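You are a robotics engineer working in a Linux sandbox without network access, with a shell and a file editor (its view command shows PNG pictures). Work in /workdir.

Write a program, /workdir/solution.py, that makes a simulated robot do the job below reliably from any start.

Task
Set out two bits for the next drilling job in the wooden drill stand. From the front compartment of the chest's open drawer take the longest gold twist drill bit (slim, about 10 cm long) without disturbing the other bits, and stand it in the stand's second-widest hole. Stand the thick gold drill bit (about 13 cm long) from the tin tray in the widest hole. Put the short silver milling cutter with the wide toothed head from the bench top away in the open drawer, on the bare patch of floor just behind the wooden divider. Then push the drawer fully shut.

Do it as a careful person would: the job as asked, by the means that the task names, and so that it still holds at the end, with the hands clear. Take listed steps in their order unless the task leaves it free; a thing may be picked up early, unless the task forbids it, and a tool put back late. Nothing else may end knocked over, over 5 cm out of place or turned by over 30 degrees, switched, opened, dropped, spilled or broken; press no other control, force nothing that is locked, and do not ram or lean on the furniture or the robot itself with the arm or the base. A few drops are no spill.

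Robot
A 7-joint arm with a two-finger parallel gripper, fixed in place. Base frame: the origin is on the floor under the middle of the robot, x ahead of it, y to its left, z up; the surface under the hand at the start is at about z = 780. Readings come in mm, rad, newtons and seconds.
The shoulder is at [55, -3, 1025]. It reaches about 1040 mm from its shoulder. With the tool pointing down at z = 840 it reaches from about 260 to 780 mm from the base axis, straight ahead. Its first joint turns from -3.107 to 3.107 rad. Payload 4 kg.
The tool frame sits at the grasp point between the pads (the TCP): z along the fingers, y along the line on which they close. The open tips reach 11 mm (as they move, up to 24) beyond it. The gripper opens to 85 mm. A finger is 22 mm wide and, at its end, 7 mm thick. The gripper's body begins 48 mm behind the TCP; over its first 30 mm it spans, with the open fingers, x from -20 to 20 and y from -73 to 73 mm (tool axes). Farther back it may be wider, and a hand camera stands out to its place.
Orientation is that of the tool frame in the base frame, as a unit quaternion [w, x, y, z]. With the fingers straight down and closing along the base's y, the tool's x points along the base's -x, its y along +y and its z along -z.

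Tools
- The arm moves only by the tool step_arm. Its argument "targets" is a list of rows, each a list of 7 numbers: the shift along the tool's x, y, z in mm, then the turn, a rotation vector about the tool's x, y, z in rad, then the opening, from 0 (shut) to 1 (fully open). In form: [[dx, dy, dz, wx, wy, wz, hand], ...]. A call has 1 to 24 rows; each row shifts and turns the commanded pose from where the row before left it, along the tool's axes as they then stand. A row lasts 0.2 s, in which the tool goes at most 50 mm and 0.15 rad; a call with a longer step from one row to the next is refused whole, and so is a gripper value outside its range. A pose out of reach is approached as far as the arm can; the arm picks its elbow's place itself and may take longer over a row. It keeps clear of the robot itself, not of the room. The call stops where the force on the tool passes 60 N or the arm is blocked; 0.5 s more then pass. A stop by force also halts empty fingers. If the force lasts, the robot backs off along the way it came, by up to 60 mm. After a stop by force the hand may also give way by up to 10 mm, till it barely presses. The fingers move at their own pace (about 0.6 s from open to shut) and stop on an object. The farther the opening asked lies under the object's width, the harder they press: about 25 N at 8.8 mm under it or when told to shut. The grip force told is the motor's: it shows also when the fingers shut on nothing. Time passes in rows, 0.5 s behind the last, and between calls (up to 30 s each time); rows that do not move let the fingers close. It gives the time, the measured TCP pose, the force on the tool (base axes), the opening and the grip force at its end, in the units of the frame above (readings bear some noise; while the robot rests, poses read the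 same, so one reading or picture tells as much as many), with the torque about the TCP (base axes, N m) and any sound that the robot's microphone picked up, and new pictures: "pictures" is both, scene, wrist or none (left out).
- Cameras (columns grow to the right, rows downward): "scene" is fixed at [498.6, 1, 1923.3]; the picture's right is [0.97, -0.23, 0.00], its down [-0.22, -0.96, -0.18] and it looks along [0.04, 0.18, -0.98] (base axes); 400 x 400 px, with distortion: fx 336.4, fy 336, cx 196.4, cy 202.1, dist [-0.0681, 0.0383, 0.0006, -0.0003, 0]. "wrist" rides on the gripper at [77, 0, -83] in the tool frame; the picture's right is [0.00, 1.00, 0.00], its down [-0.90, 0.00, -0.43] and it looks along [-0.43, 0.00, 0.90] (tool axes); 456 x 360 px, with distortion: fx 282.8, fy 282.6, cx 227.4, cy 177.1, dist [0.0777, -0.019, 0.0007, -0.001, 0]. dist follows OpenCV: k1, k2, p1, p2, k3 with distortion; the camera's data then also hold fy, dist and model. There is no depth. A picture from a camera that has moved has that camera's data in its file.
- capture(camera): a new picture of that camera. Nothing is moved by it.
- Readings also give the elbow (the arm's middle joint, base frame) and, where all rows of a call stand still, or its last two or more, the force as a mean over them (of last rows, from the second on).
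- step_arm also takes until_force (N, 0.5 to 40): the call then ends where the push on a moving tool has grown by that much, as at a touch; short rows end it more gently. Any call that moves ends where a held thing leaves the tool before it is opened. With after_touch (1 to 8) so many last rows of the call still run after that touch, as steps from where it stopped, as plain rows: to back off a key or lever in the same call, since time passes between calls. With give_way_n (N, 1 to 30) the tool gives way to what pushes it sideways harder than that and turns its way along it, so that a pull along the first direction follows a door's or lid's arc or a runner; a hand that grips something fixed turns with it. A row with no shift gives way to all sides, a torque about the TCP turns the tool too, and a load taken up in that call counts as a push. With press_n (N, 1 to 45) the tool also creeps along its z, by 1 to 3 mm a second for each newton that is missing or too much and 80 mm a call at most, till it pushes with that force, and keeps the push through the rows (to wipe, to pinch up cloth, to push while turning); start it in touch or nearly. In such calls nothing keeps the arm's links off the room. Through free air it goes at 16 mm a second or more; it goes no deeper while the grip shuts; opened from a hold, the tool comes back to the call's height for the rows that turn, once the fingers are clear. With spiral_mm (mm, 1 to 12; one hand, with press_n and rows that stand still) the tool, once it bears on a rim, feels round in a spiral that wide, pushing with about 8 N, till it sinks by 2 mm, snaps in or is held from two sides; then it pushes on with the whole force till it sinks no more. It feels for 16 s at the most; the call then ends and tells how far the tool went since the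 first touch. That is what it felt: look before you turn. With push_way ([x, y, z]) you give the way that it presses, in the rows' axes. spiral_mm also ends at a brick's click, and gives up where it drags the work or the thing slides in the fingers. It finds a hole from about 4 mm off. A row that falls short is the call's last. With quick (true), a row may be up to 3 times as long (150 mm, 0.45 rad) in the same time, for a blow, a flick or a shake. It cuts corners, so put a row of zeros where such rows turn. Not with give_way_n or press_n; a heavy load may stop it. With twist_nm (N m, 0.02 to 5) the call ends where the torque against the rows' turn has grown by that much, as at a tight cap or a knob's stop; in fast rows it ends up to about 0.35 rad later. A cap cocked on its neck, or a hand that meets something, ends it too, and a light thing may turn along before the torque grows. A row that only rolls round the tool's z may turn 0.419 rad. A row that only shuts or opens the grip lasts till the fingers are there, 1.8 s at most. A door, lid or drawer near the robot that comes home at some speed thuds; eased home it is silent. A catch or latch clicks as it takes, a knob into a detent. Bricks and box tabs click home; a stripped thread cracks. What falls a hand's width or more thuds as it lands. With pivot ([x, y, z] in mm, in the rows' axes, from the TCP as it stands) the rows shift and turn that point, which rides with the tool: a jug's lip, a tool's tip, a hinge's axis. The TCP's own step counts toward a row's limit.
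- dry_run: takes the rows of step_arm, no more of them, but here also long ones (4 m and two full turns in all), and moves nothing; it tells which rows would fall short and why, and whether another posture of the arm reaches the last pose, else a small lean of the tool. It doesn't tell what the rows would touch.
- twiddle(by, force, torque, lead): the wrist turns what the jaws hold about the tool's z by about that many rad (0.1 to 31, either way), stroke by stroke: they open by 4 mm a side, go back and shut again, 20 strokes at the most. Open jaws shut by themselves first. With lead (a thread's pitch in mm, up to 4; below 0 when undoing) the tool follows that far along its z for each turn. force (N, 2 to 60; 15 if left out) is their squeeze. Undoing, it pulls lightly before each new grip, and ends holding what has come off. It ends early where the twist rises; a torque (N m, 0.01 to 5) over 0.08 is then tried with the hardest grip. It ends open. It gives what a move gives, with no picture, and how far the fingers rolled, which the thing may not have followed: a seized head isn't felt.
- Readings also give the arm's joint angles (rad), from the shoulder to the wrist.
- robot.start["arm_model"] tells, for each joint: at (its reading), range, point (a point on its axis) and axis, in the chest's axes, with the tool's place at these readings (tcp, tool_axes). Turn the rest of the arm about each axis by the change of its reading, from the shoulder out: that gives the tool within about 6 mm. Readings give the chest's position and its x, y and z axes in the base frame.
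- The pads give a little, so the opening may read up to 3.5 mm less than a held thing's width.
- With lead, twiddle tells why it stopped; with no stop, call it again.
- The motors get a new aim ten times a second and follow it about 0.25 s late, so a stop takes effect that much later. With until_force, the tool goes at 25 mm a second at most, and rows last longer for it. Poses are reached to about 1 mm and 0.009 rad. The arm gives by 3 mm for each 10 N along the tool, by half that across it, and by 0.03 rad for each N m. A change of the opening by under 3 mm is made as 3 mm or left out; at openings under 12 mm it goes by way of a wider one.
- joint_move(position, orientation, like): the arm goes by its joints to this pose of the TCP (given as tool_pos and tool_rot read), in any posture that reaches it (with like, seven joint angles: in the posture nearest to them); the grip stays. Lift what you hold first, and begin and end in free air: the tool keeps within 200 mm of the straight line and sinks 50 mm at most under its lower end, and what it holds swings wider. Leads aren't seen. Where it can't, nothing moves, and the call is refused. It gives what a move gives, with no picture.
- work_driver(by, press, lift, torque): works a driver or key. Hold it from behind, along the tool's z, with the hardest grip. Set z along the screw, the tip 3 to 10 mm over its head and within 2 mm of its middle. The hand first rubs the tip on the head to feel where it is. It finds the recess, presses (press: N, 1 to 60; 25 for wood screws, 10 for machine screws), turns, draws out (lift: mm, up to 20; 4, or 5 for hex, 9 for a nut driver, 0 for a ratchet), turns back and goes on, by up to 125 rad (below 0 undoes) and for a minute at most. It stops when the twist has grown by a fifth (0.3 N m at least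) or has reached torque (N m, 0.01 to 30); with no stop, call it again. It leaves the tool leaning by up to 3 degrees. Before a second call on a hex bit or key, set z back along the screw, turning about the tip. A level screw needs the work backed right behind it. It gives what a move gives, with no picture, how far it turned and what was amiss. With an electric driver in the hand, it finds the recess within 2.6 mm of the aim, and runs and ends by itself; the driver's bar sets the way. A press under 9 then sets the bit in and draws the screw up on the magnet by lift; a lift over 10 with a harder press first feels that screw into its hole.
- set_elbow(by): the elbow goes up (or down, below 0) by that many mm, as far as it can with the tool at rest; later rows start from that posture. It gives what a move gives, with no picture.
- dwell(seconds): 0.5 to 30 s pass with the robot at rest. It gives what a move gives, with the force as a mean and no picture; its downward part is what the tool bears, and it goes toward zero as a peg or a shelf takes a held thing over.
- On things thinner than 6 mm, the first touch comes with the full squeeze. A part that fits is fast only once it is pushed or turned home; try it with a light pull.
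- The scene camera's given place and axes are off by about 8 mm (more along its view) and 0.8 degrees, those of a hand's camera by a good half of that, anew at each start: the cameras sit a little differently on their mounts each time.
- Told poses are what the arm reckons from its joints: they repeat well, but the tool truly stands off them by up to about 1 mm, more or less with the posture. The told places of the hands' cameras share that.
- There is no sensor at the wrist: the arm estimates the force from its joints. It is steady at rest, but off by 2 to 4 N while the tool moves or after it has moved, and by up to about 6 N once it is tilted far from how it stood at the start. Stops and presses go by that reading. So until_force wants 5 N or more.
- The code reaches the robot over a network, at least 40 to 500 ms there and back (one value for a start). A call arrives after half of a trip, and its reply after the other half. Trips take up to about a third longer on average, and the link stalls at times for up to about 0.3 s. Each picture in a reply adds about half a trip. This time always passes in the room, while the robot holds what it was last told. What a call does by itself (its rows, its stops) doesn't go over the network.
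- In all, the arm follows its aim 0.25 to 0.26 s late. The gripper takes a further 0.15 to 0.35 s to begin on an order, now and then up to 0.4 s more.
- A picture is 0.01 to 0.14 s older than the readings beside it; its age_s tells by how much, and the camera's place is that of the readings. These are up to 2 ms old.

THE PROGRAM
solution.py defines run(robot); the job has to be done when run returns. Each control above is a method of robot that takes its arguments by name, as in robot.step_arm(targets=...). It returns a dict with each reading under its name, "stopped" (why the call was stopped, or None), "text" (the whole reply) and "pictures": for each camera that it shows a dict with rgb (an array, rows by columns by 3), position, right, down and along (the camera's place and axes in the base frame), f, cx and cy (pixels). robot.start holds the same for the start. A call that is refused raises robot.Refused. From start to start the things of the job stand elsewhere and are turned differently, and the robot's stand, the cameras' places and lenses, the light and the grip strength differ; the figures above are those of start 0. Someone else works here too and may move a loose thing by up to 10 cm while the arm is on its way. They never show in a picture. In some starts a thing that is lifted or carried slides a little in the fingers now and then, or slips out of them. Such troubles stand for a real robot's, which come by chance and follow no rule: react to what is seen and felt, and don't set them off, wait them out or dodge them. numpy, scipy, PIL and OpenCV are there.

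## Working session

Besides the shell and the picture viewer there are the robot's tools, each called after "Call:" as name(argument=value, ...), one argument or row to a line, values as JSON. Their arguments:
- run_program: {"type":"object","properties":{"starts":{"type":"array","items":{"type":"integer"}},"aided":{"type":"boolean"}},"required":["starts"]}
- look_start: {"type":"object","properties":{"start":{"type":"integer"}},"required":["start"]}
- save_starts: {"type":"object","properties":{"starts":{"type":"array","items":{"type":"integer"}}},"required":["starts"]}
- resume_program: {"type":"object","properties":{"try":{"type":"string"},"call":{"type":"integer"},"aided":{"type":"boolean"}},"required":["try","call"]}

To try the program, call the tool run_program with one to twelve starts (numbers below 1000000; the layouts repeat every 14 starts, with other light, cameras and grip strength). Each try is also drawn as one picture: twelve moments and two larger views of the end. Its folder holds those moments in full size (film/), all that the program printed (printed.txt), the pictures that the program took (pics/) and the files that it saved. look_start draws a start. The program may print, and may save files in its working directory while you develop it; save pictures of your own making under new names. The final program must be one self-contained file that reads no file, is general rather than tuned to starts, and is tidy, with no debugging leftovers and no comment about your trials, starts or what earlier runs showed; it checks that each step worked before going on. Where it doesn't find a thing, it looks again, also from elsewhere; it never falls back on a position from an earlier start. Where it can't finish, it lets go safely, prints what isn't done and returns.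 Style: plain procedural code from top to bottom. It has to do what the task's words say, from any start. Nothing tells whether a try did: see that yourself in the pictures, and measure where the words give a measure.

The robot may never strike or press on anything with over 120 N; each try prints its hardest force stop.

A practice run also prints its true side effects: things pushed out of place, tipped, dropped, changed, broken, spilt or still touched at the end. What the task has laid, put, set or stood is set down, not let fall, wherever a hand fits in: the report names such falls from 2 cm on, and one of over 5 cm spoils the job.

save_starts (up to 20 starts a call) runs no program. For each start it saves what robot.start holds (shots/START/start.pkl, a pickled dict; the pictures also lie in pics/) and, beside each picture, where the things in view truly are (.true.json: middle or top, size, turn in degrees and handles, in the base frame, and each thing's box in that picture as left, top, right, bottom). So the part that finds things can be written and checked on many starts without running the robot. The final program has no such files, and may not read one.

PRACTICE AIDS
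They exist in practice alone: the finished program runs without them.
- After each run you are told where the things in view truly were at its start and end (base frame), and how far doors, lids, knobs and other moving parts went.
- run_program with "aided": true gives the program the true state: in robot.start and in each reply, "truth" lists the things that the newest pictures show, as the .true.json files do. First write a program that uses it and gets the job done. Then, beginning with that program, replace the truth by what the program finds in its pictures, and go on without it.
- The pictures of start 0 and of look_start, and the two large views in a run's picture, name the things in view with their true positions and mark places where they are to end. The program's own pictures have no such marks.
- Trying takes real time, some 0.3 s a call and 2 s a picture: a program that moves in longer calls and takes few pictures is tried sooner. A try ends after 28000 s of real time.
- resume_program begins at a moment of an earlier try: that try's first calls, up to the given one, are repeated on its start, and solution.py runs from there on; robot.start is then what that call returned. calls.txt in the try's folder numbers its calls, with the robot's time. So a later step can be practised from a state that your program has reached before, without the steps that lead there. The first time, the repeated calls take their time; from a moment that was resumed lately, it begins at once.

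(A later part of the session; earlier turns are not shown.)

Call:
run_program(
  starts=[0],
  aided=true,
)

```text
start 0: the program ran to its end; ended at 253 s after 138 calls; force stops 0; side effects: t slot mill is still touched; picture: runs/022_start0/film.png
truly, at the start (base frame, mm): 6.8 mm twist drill bit middle [556.0, 261.0, 1015.0], turned -42.0 degrees; 8 mm hole of the drill stand top [402.0, 415.0, 790.0], turned -77.0 degrees; used 10 mm twist drill bit middle [584.0, -112.0, 789.0], turned -84.0 degrees; 10 mm hole of the drill stand top [408.0, 385.0, 790.0], turned -77.0 degrees; T-slot mill middle [337.0, 145.0, 788.0], turned -55.0 degrees; drill drawer back compartment top [672.0, 172.0, 1005.0], turned -90.0 degrees; drill drawer middle [639.0, 200.0, 1051.0], slid to 232.0 (shut 0.0, open 285.0); thread tap middle [556.0, 96.0, 1010.0], turned -4.0 degrees; spotting drill middle [548.0, 126.0, 1009.0], turned 4.0 degrees; end mill middle [562.0, 115.0, 1007.0], turned 8.0 degrees; spotting drill middle [567.0, 137.0, 1009.0], turned -1.0 degrees; stub drill bit middle [560.0, 162.0, 1013.0], turned 7.0 degrees; thread tap middle [593.0, 105.0, 1007.0], turned 9.0 degrees; transfer punch middle [571.0, 151.0, 1006.0], turned -171.0 degrees; thread tap middle [592.0, 115.0, 1007.0], turned 9.0 degrees; centre drill middle [599.0, 100.0, 1007.0], turned 5.0 degrees
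truly, at the end (base frame, mm): used 10 mm twist drill bit middle [409.0, 380.0, 856.0], turned -76.0 degrees; 10 mm hole of the drill stand top [409.0, 380.0, 790.0], turned -77.0 degrees; T-slot mill middle [337.0, 144.0, 954.0], turned -54.0 degrees; drill drawer back compartment top [672.0, 172.0, 1005.0], turned -90.0 degrees; drill drawer middle [639.0, 200.0, 1051.0], slid to 232.0 (shut 0.0, open 285.0); spotting drill middle [548.0, 126.0, 1009.0], turned 4.0 degrees; stub drill bit middle [560.0, 162.0, 1013.0], turned 7.0 degrees; 4 mm twist drill bit middle [558.0, 186.0, 1010.0], turned 22.0 degrees; thread tap middle [556.0, 96.0, 1010.0], turned -4.0 degrees; end mill middle [562.0, 115.0, 1007.0], turned 8.0 degrees; spotting drill middle [567.0, 137.0, 1009.0], turned -1.0 degrees; reamer middle [566.0, 178.0, 1008.0], turned 15.0 degrees; 3 mm twist drill bit middle [555.0, 233.0, 1006.0], turned 11.0 degrees; transfer punch middle [571.0, 151.0, 1006.0], turned -171.0 degrees; corner rounding mill middle [568.0, 209.0, 1012.0], turned 11.0 degrees; 3 mm twist drill bit middle [567.0, 232.0, 1006.0], turned 11.0 degrees
truly, parts that move: drill drawer slides from 0 (shut) to 285 (open) mm: 232 at the start, 232 to 232 on the way, 232 at the end; left eye shield turns from 0 (shut) to 95 (open) degrees: -0 at the start, -0 to -0 on the way, -0 at the end; left tool rest slides from 0 (shut) to 14 (open) mm: 0 at the start, 0 to 0 on the way, 0 at the end; left tool rest knob turns from 0 (shut) to 90 (open) degrees: 0 at the start, 0 to 0 on the way, 0 at the end
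    raise Failed("the arm has no room there")
<run_path>.Failed: the arm has no room there
```

```bash
cd /workdir; tail -n +14 runs/022_start0/debug.txt | grep -v "STOP.*asked\| fit \|shank\|recognise" | sed 's/np.float64//g;s/array//g;s/  */ /g' | cut -c1-200
```

```text
 68 grip [0.35 0.11 0.58] 6.8
 79 hold [279.5 152.5] [13.45 1.44 0.21] [-0.13 0.08 -0.27 0.14]
 79 stand 0.62 [397.34 442.95 820. ] -77.2 1.0
 79 standing 0 -15.0 19 [ 1.51 0.72 0. 1.97 -1.62 -1.33 0.47]
 95 hole [-0.46 0.59] 4.24 1.0
 97 butt 0.0 4.77
 100 hold [279.5 151.5 303.38] [12.91 1.32 -0.18] [-0.13 0.21 0.01 -0.26 -0.12 -0.06]
 100 hold [279.5 152.66 303.38] [13.2 1.24 0.07] [ 0.03 0.01 -0.01 -0.13 0.05 0. ]
 103 hole [-0.25 0.15] 4.25 1.0
 106 over 1 [ 0.15 -0.09 4.03]
 110 entered [-0.73 1.19 -2.35] [-0.59 -3.6 -6.89] None
 112 depth 0.0 29.99 [ 4.4 -2.9 1.4]
 119 stands 20 1.0
 121 plan {'about': 0, 'lean': -10, 'side': 0, 'shift': ([0., 0., 0.]), 'unlean': 0, 'cost': (0.0)} 20 [-0.31 0.65 0. 1.19 -0.17 1.37 -1.17]
 157 true [584.0, -112.0, 789.0] -84.0
 162 touched [ 0.63 -0.7 -1.17]
 165 grip [ 0.83 -0.3 -0.17] 10.0
 180 hold [254.5 49.5] [10.63 1.98 -0.8 ] [ 0.35 -0.18 0.31 -0.53]
 180 stand 0.5 [397.79 440.07 820. ] -77.6 0.97
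 180 standing 10 -15.0 8 [ 1.48 0.66 0. 2.26 -1.35 -1.33 0.21]
 196 hole [-1.03 0.53] 5.28 1.0
 198 butt 2.5 3.18
 201 hold [255.5 50.5 314.73] [ 9.49 1.54 -0.41] [ 0.68 -0.39 -0.08 -0.53 -0.27 0.1 ]
 201 hold [255.5 49.14 314.73] [ 9.28 1.63 -0.58] [ 0.45 0.02 -0.05 -0.61 -0.39 -0.1 ]
 204 hole [ 0.12 -0.11] 5.28 1.0
 207 over 1 [ 0.06 -0.15 4.4 ]
 212 entered [-0.68 2.08 0.22] [ 0.3 -1.85 -4.93] None
 214 depth 0.0 30.03 [ 1.8 -1.6 1. ]
 221 stands 20 1.0
 230 plan {'about': 180, 'lean': -20, 'side': 0, 'shift': ([0., 0., 0.]), 'unlean': 0, 'cost': (6.0)} 20 [ 0.84 0.14 0. 2.04 -2.75 -1.07 -1.99]
 247 touched [-0.04 0.07 -0.89]
 250 grip [-0.04 -0.53 -0.29] 12.0
Traceback (most recent call last):
 File "solution.py", line 1356, in run
 try: _run(robot)
 ~~~~^^^^^^^
 File "solution.py", line 1322, in run
 place(kind)
 ~~~~~^^^^^^
 File "solution.py", line 1282, in put_away
 lay([Record(kind=kind, origin=patch, axes=W.drawer.axes @ turn(UP, heading + veer), cost=0.1 * abs(veer))
 ~~~^^^^^^^^^^^^^^^^^^^^^^^^^^^^^^^^^^^^^^^^^^^^^^^^^^^^^^^^^^^^^^^^^^^^^^^^^^^^^^^^^^^^^^^^^^^^^^^^^^^^^^
 File "solution.py", line 1122, in lay
 kind, plan = W.held.kind, plan_laying(places)
 ~~~~~~~~~~~^^^^^^^^
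 File "solution.py", line 1117, in plan_laying
 return choose(plans, 2 * W.held.kind.radius + 7, W.held)
 File "solution.py", line 282, in choose
 raise Failed("the arm has no room there")
<run_path>.Failed: the arm has no room there
```

```bash
cd /workdir; ls; ls dev; wc -l dev/p*.py dev/dbg.py
```

```text
__pycache__
dev
pics
runs
shots
solution.py
start0
tab.py
a1.py
a2.py
a3.py
ba.py
base0.py
build.sh
cal.py
cam.py
cor.pkl
cor2.pkl
dbg.py
e1.py
fing.py
kin.py
lay.py
mont.py
o.sh
off.py
p0_head.py
p1_arm.py
p2_see.py
p3_find.py
p4_job.py
plane.py
show.py
t0.py
t1.py
t2.py
t3.py
t_route.py
t_st.py
tmp.png
x1.py
zoom.py
   97 dev/p0_head.py
  321 dev/p1_arm.py
  191 dev/p2_see.py
  278 dev/p3_find.py
  436 dev/p4_job.py
   45 dev/plane.py
   37 dev/dbg.py
 1405 total
```

```bash
cd /workdir/dev; cat p0_head.py p1_arm.py
```

```text
"""Set two drill bits in the stand, put the cutter away in the drawer and shut the drawer.

Lengths are in mm and, unless a name says otherwise, in the robot's base frame. A pose is a
pair (position of the TCP, rotation matrix of the tool). Everything is found with the hand camera.
"""
import heapq
import itertools
from types import SimpleNamespace as Record

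import cv2
import numpy as np
from scipy.ndimage import gaussian_filter, map_coordinates
from scipy.optimize import least_squares
from scipy.spatial.transform import Rotation

UP = np.array([0.0, 0.0, 1.0])
BASE = Record(origin=np.zeros(3), axes=np.eye(3))
BENCH, BENCH_EDGE = 780.0, 190.0

# The hand, in the tool frame.
CAMERA_PLACE = np.array([77.0, 0.0, -83.0])
CAMERA_AXES = np.array([[0.0, -0.90296, -0.42972], [1.0, 0.0, 0.0], [0.0, -0.42972, 0.90296]])
FULL_OPENING = 85.0
FINGER_HALF_WIDTH = 11.0

# The drawer, in its own frame: origin at the middle of the front panel's upper outer edge,
# x into the drawer, y to the left, z up.
PANEL_TOP, PANEL_HALF_WIDTH, PANEL_HEIGHT = BENCH + 359.0, 130.5, 142.0
INNER_FRONT, INNER_HALF_WIDTH, RIM, FLOOR = 22.0, 120.0, -4.0, -134.0

# The stand: a block with a row of five holes.
STAND_LENGTH, STAND_WIDTH, STAND_HEIGHT = 150.0, 50.0, 40.0
HOLE_PITCH, HOLE_DEPTH, HOLE_RADII = 30.0, 30.0, (5.25, 4.25, 3.45)
ENTRY_LEAN = 15.0  # degrees by which a bit leans while its butt finds the hole

# The things to move. Lengths along them count from the butt, the end of the shank; a thing's frame
# has its origin in its middle and x towards its tip or head. A bit is gold from its collar to its point.
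# The fingers come with an opening of jaws and reach down to depth below its axis.
SLIM = Record(name="slim gold bit", length=95.0, radius=3.4, girth=4.0, collar=24.0, point=95.0,
              grip_at=55.0, jaws=17.0, depth=4.5, hole=1, least_score=0.45)
THICK = Record(name="thick gold bit", length=133.0, radius=5.0, girth=5.5, collar=47.5, point=131.0,
               grip_at=60.0, jaws=22.0, depth=3.2, hole=0, least_score=0.28)
CUTTER = Record(name="milling cutter", length=68.0, radius=6.0, girth=10.0,
                grip_at=33.0, jaws=26.0, depth=5.0, least_score=0.18)
BUTT_ROUNDING = 1.0  # by so much the outline of a butt falls short of the shank's radius

W = Record()  # the robot, its latest readings and what is known of the room


class Failed(Exception):
    """A step did not work."""


# ---------------------------------------------------------------- geometry

def unit(v):
    return v / np.linalg.norm(v, axis=-1, keepdims=True)


def turn(axis, degrees):
    return Rotation.from_rotvec(np.radians(degrees) * np.asarray(axis, float)).as_matrix()


def rotation_vector(matrix):
    return Rotation.from_matrix(matrix).as_rotvec()


def heading_of(v):
    return np.degrees(np.arctan2(v[1], v[0]))


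def level(heading):
    return turn(UP, heading)[:, 0]


def attitude(heading, lean=0.0, side=0.0):
    """Fingers down and camera towards the heading; lean swings the fingers that way, side across it."""
    return turn(UP, heading) @ np.diag([1.0, -1.0, -1.0]) @ turn([1, 0, 0], side) @ turn([0, 1, 0], lean)


def tip_reach(opening):
    """How far the fingertips stand beyond the TCP; they swing on an arc as they close."""
    return -32.5 + np.sqrt(57.0 ** 2 - (opening / 2 - 5.8) ** 2)


def to_base(frame, local):
    return frame.origin + np.asarray(local, float) @ frame.axes.T


def to_local(frame, points):
    return (np.asarray(points, float) - frame.origin) @ frame.axes



def hole_place(hole):
    """Where a hole, counted from the widest, lies in the stand's frame."""
    return np.array([(2 - hole) * HOLE_PITCH, 0.0, 0.0])

# ---------------------------------------------------------------- the arm and its clearance

def arm_model(start):
    model, chest = start["arm_model"], np.array(start["chest position"])
    axes = np.array(start["chest axes"]).T
    return Record(at=np.array(model["at"]), range=np.array(model["range"]),
                  points=np.array(model["point"]) @ axes.T + chest, axes=unit(np.array(model["axis"]) @ axes.T),
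                  tcp=axes @ model["tcp"] + chest,
                  tool=Rotation.from_matrix(axes @ np.array(model["tool_axes"]).T).as_matrix())


def forward(joints):
    """TCP, tool axes, joint points and joint axes for a stack of postures."""
    joints = np.atleast_2d(joints)
    count = len(joints)
    own = Rotation.from_rotvec(((joints - W.arm.at)[..., None] * W.arm.axes).reshape(-1, 3))
    own = own.as_matrix().reshape(count, 7, 3, 3)
    rot, shift = np.tile(np.eye(3), (count, 1, 1)), np.zeros((count, 3))
    points, axes = np.zeros((count, 7, 3)), np.zeros((count, 7, 3))
    for i in range(7):
        points[:, i] = rot @ W.arm.points[i] + shift
        axes[:, i] = rot @ W.arm.axes[i]
        rot = rot @ own[:, i]
        shift = points[:, i] - rot @ W.arm.points[i]
    return rot @ W.arm.tcp + shift, rot @ W.arm.tool, points, axes


def solve_posture(position, rot, seed):
    """The elbow-up posture near the seed that reaches the pose, or None."""
    joints, used = np.array(seed, float), [0, 1, 3, 4, 5, 6]
    joints[0] -= joints[2]
    joints[2] = 0.0
    for _ in range(30):
        tcp, tool, points, axes = (part[0] for part in forward(joints))
        error = np.r_[(position - tcp) / 300, rotation_vector(rot @ tool.T)]
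        if np.abs(error).max() < 1e-3:
            return joints if joints[3] > 0 else None
        jacobian = np.vstack([np.cross(axes, tcp - points).T / 300, axes.T])[:, used]
        step = jacobian.T @ np.linalg.solve(jacobian @ jacobian.T + 1e-4 * np.eye(6), error)
        joints[used] += step * min(1.0, 0.6 / np.abs(step).max())
    return None


def joint_margin(joints):
    return min((joints - W.arm.range[:, 0]).min(), (W.arm.range[:, 1] - joints).min())


def postures(position, rot):
    """The postures (wrist flipped or not) that reach the pose within the joints' ranges."""
    wrist = position - 309.0 * rot[:, 2] - W.arm.points[0]
    joints = solve_posture(position, rot, [np.arctan2(wrist[1], wrist[0]), 0.4, 0, 1.4, 0.1, 1.0, 0])
    if joints is None:
        return []
    flipped = joints + [0, 0, 0, 0, np.pi, -2 * joints[5], np.pi]
    wrapped = [(q + np.pi) % (2 * np.pi) - np.pi for q in (joints, flipped)]
    return [q for q in wrapped if joint_margin(q) > 0.06]


def hand_balls(opening):
    """Balls (x, y, z, radius) in the tool frame that cover the hand, save for its fingertips."""
    half = opening / 2
    balls = [(0, 0, z, r) for z, r in ((-88, 40), (-120, 39), (-155, 39), (-190, 39), (-225, 39), (-265, 45), (-309, 55))]
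    balls += [(84, 0, -100, 20), (60, 0, -120, 15), (66, 0, -152, 15)]
    for s in (-1, 1):
        balls += [(66, 33 * s, -152, 15), (-52, 10 * s, -96, 9), (-52, 10 * s, -119, 9)]
        for x in (-7, 7):
            balls += [(x, s * (53 + half / 4), -72, 11), (x, s * (36 + half / 2), -50, 12), (x, s * (17 + half), -27, 12)]
    return np.array(balls, float)


def tip_balls(opening, held):
    """Balls that cover the fingertips and what they hold."""
    half, reach = opening / 2, tip_reach(opening)
    balls = [(x * wide, s * (half + out), reach - back, r) for x in (-1, 1) for s in (-1, 1)
             for wide, out, back, r in ((7, 3, 4, 4), (4, 6, 16, 7.5), (4, 6, 28, 7.5))]
    if held is not None:
        balls += [(*(held.butt + s * held.along), held.kind.girth) for s in np.linspace(0, held.kind.length, 12)]
    return np.array(balls, float)


def chest_boxes(hollow):
    """The chest as boxes (frame, low corner, high corner); hollow leaves the drawer's inside free."""
    if W.drawer is None:
        return []
    wide, gap = PANEL_HALF_WIDTH, W.drawer.out
    parts = [((gap, -150, 6), (gap + 400, 150, 270)), ((gap, -150, -400), (gap + 400, 150, -PANEL_HEIGHT)),
             ((gap - 33, -65, 88), (gap, 65, 100)),  # the handle of the drawer above
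             ((-33, -65, -59), (0, 65, -47))]  # the drawer's own handle
    if hollow:
        parts += [((0, -wide, -PANEL_HEIGHT), (INNER_FRONT, wide, RIM)),
                  ((0, -wide, -PANEL_HEIGHT), (gap + 400, -INNER_HALF_WIDTH, RIM)),
                  ((0, INNER_HALF_WIDTH, -PANEL_HEIGHT), (gap + 400, wide, RIM))]
    else:
        parts += [((0, -wide, -PANEL_HEIGHT), (gap + 400, wide, 0))]
    return [(W.drawer, low, high) for low, high in parts]


def obstacles(working):
    """What no part of the hand may touch, and the surfaces that its fingertips may touch at work."""
    walls, floors = chest_boxes(hollow=working), [(BASE, (-2000, -2000, 0), (2000, 2000, BENCH + 12))]
    if W.drawer is not None:
        walls.append((W.drawer, (W.drawer.out, -2000, -400), (2000, 2000, -120)))  # things at the back of the bench
        floors.append((W.drawer, (0, -PANEL_HALF_WIDTH, -PANEL_HEIGHT), (600, PANEL_HALF_WIDTH, FLOOR + 25)))
    if W.stand is not None:
        corner = np.array([STAND_LENGTH / 2, STAND_WIDTH / 2, 0])
        floors.append((W.stand, -corner - STAND_HEIGHT * UP, corner))
        walls += [(W.stand, hole_place(hole) - (4, 4, 0), hole_place(hole) + (4, 4, height)) for hole, height in W.standing.items()]
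    return walls, floors


def ball_clearance(centres, radii, boxes):
    gaps = np.full(centres.shape[:-1], np.inf)
    for frame, low, high in boxes:
        local = to_local(frame, centres)
        outside = np.maximum(np.array(low) - local, local - np.array(high))
        distance = np.linalg.norm(np.maximum(outside, 0), axis=-1) + np.minimum(outside.max(-1), 0)
        gaps = np.minimum(gaps, distance - radii)
    return gaps.min()


def hand_clearance(tcp, tool, opening, held, working):
    """Least distance of the hand from the room, over a stack of poses."""
    walls, floors = obstacles(working)
    parts = ((hand_balls(opening), walls + floors), (tip_balls(opening, held), walls if working else walls + floors))
    return min(ball_clearance(tcp[:, None] + np.einsum("nij,kj->nki", tool, balls[:, :3]), balls[:, 3], boxes)
               for balls, boxes in parts)


def forearm_clearance(joints):
    points = forward(joints)[2]
    centres = points[:, None, 3] + np.linspace(0, 1, 7)[:, None] * (points[:, None, 5] - points[:, None, 3])
    return ball_clearance(centres, 52.0, sum(obstacles(False), []))


def clearance(joints):
    """Least distance of the arm, with the hand as it is, from the room, over a stack of postures."""
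    tcp, tool, _, _ = forward(joints)
    return min(hand_clearance(tcp, tool, W.opening, W.held, False), forearm_clearance(joints))


def between(poses):
    """The poses and some on the straight ways between them, as stacks of positions and axes."""
    tcp, tool = [poses[0][0]], [poses[0][1]]
    for (here, axes), (position, rot) in zip(poses, poses[1:]):
        shares = np.arange(1, 4)[:, None] / 3
        tcp += list(here + shares * (position - here))
        tool += list(axes @ Rotation.from_rotvec(shares * rotation_vector(axes.T @ rot)).as_matrix())
    return np.array(tcp), np.array(tool)


def follow(joints, poses):
    """The postures that the arm passes from this one through the poses, or None if it can't."""
    path = [joints]
    for position, rot in poses:
        joints = solve_posture(position, rot, joints)
        if joints is None or joint_margin(joints) < 0.04 or joints[5] * path[0][5] < 0.04 or np.abs(joints - path[-1]).max() > 1:
            return None
        path.append(joints)


def choose(plans, opening, held=None):
    """The plan that leaves hand and arm the most room for its cost, with the posture that it begins in.

    A plan holds poses, of which the first lies in free air, and a cost.
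    """
    for plan in plans:
        tcp, tool = between(plan.poses)
        plan.room = min(hand_clearance(tcp, tool, opening, held, True), hand_clearance(tcp[:1], tool[:1], opening, held, False) - 12, 20)
        plan.merit = 7 * np.sqrt(max(plan.room, 0)) - plan.cost
    best, best_score = None, -np.inf
    for plan in sorted((plan for plan in plans if plan.room > 0), key=lambda plan: -plan.merit):
        if plan.merit <= best_score:
            break
        for joints in postures(*plan.poses[0]):
            path = follow(joints, plan.poses)
            if path is None or forearm_clearance(path) < 15:
                continue
            cramped = max(0.25 - min(map(joint_margin, path)), 0) + max(0.4 - np.abs(path[:, 5]).min(), 0)
            score = plan.merit - 40 * cramped - 4 * (joints[5] * W.joints[5] < 0) - 3 * (abs(joints[4]) > 2)
            if score > best_score and route(W.joints, joints):
                best, best_score, plan.joints = plan, score, joints
    if best is None:
        raise Failed("the arm has no room there")
    return best


def leg_length(start, goal):
    return np.linalg.norm((goal - start) * [2, 2, 1, 2, 1, 1, 0.3]) + 0.3


def leg_risk(start, goal, wanted):
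    """Endless if a leg is not clear of the room; else the more, the nearer it takes a load to the bench's edge."""
    path = np.linspace(start, goal, int(np.abs(goal - start).max() / 0.05) + 2)
    if clearance(path) < wanted:
        return np.inf
    return 0.0 if W.held is None else max(BENCH_EDGE + 110 - forward(path)[0][:, 0].min(), 0) / 40


def route(start, goal):
    """Postures that lead clear of the room from start to goal, raised ones if need be; none if there is no way.

    The wrist is bent over to its other side only in the plane of the arm, where it does so smoothly.
    """
    wanted = min(25.0, clearance(np.array([start, goal])) - 3)
    flips = start[5] * goal[5] < 0
    if not flips and leg_risk(start, goal, wanted) == 0:
        return [goal]
    stops = [start, goal]
    if min(start[5], goal[5]) < 0:
        stops += [np.array([azimuth, 0.15, 0, 2.0, 0, wrist, 0]) for azimuth in (0.85, 1.1, 1.4, -0.7) for wrist in (0.45, -0.45)]
    ends = [q if q[5] > 0 else np.array([np.clip(q[0], -0.7, 1.1), 0, 0, 0, 0, 0, 0]) for q in (start, goal)]
    for middle in np.linspace(*ends, 3):
        for shoulder, elbow, wrist in ((-0.3, 1.55, 1.4), (-0.25, 1.9, 1.2), (0.1, 1.9, 0.8), (0.1, 1.2, 1.4), (0.4, 1.4, 1.1)):
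            stops += [np.array([middle[0], shoulder, 0, elbow, bend, wrist, middle[6]]) for bend in {0.0, middle[4]}]
    stops = stops[:2] + [q for q in stops[2:] if clearance(q) >= wanted]
    queue, done = [(0.0, [0], True)], set()
    while queue:
        cost, way, checked = heapq.heappop(queue)
        if way[-1] in done or cost == np.inf:
            continue
        if not checked:
            heapq.heappush(queue, (cost + leg_risk(stops[way[-2]], stops[way[-1]], wanted), way, True))
            continue
        if way[-1] == 1:
            return [stops[i] for i in way[1:]]
        done.add(way[-1])
        a = stops[way[-1]]
        for i, b in enumerate(stops):
            if i not in done and (a[5] * b[5] > 0 or np.allclose(np.delete(a, 5), np.delete(b, 5))):
                heapq.heappush(queue, (cost + leg_length(a, b), way + [i], False))
    return []


# ---------------------------------------------------------------- moving

def note(reply):
    """Keep the readings. The camera's place is the finer record of the pose, so it is preferred."""
    w, x, y, z = reply["tool_rot"]
    W.rot = Rotation.from_quat([x, y, z, w]).as_matrix()
    W.position = np.array(reply["tool_pos"]) + W.offset
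    W.joints, W.opening = np.array(reply["joint angles"]), reply["opening"]
    W.force, W.stopped = np.array(reply["ft_force"]), reply["stopped"]
    picture = (reply.get("pictures") or {}).get("wrist")
    if picture is not None:
        W.rot = told_axes(picture) @ CAMERA_AXES.T
        W.position = picture["position"] - W.rot @ CAMERA_PLACE
        W.offset += 0.3 * (W.position - reply["tool_pos"] - W.offset)
    return reply


def told_axes(picture):
    return Rotation.from_matrix(np.array([picture["right"], picture["down"], picture["along"]]).T).as_matrix()


def still_rows(count):
    return [[0.0] * 6 + [W.hand]] * count


def set_opening(opening):
    W.hand = float(np.clip(opening / FULL_OPENING, 0, 1))
    note(W.robot.step_arm(targets=still_rows(3)))


def move_through(poses, speed=200.0, **options):
    """Go straight from pose to pose. Tells whether a touch or a stop ended the move."""
    rows, here, axes = [], W.position, W.rot
    for position, rot in poses:
        shift, swing = position - here, rotation_vector(axes.T @ rot)
        count = int(np.ceil(max(np.linalg.norm(shift) / (0.2 * speed), np.linalg.norm(swing) / 0.13, 1)))
        for i in range(count):
            between = axes @ Rotation.from_rotvec(swing * i / count).as_matrix()
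            rows.append([*(between.T @ shift / count).tolist(), *(swing / count).tolist(), W.hand])
        here, axes = position, rot
    for i in range(0, len(rows), 24):
        if note(W.robot.step_arm(targets=rows[i:i + 24], **options))["stopped"]:
            return True
    return False


def move(position, rot=None, speed=200.0, **options):
    return move_through([(position, W.rot if rot is None else rot)], speed, **options)


def glide_through(poses, speed=200.0):
    """A move through free air, which has to arrive."""
    if move_through(poses, speed):
        raise Failed(f"the arm was stopped: {W.stopped}")
    if np.linalg.norm(W.position - poses[-1][0]) > 6:
        raise Failed("the arm did not reach its pose")


def glide(position, rot=None, speed=200.0):
    glide_through([(position, W.rot if rot is None else rot)], speed)


def jump(joints):
    """Go to a posture by the joints. Tells whether the arm found a way."""
    tcp, tool, _, _ = forward(joints)
    x, y, z, w = Rotation.from_matrix(tool[0]).as_quat().tolist()
    try:
        reply = W.robot.joint_move(position=(tcp[0] - W.offset).tolist(), orientation=[w, x, y, z], like=joints.tolist())
    except W.robot.Refused:
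        return False
    return not note(reply)["stopped"]


def travel(goal):
    """Go through free air to a posture: the tool follows the way that an even turn of the joints gives it."""
    here, poses = W.joints, []
    for stop in route(here, goal):
        tcp, tool, _, _ = forward(np.linspace(here, stop, 30))
        length = np.linalg.norm(np.diff(tcp, axis=0), axis=1).max() / 38
        angle = Rotation.from_matrix(tool[:-1].transpose(0, 2, 1) @ tool[1:]).magnitude().max() / 0.125
        tcp, tool, _, _ = forward(np.linspace(here, stop, int(29 * max(length, angle)) + 2)[1:])
        poses += zip(tcp, tool)
        here = stop
    glide_through(poses)
    if abs(W.joints[2]) > 0.2 and abs(W.joints[1]) > 0.2:
        note(W.robot.set_elbow(by=100))
```

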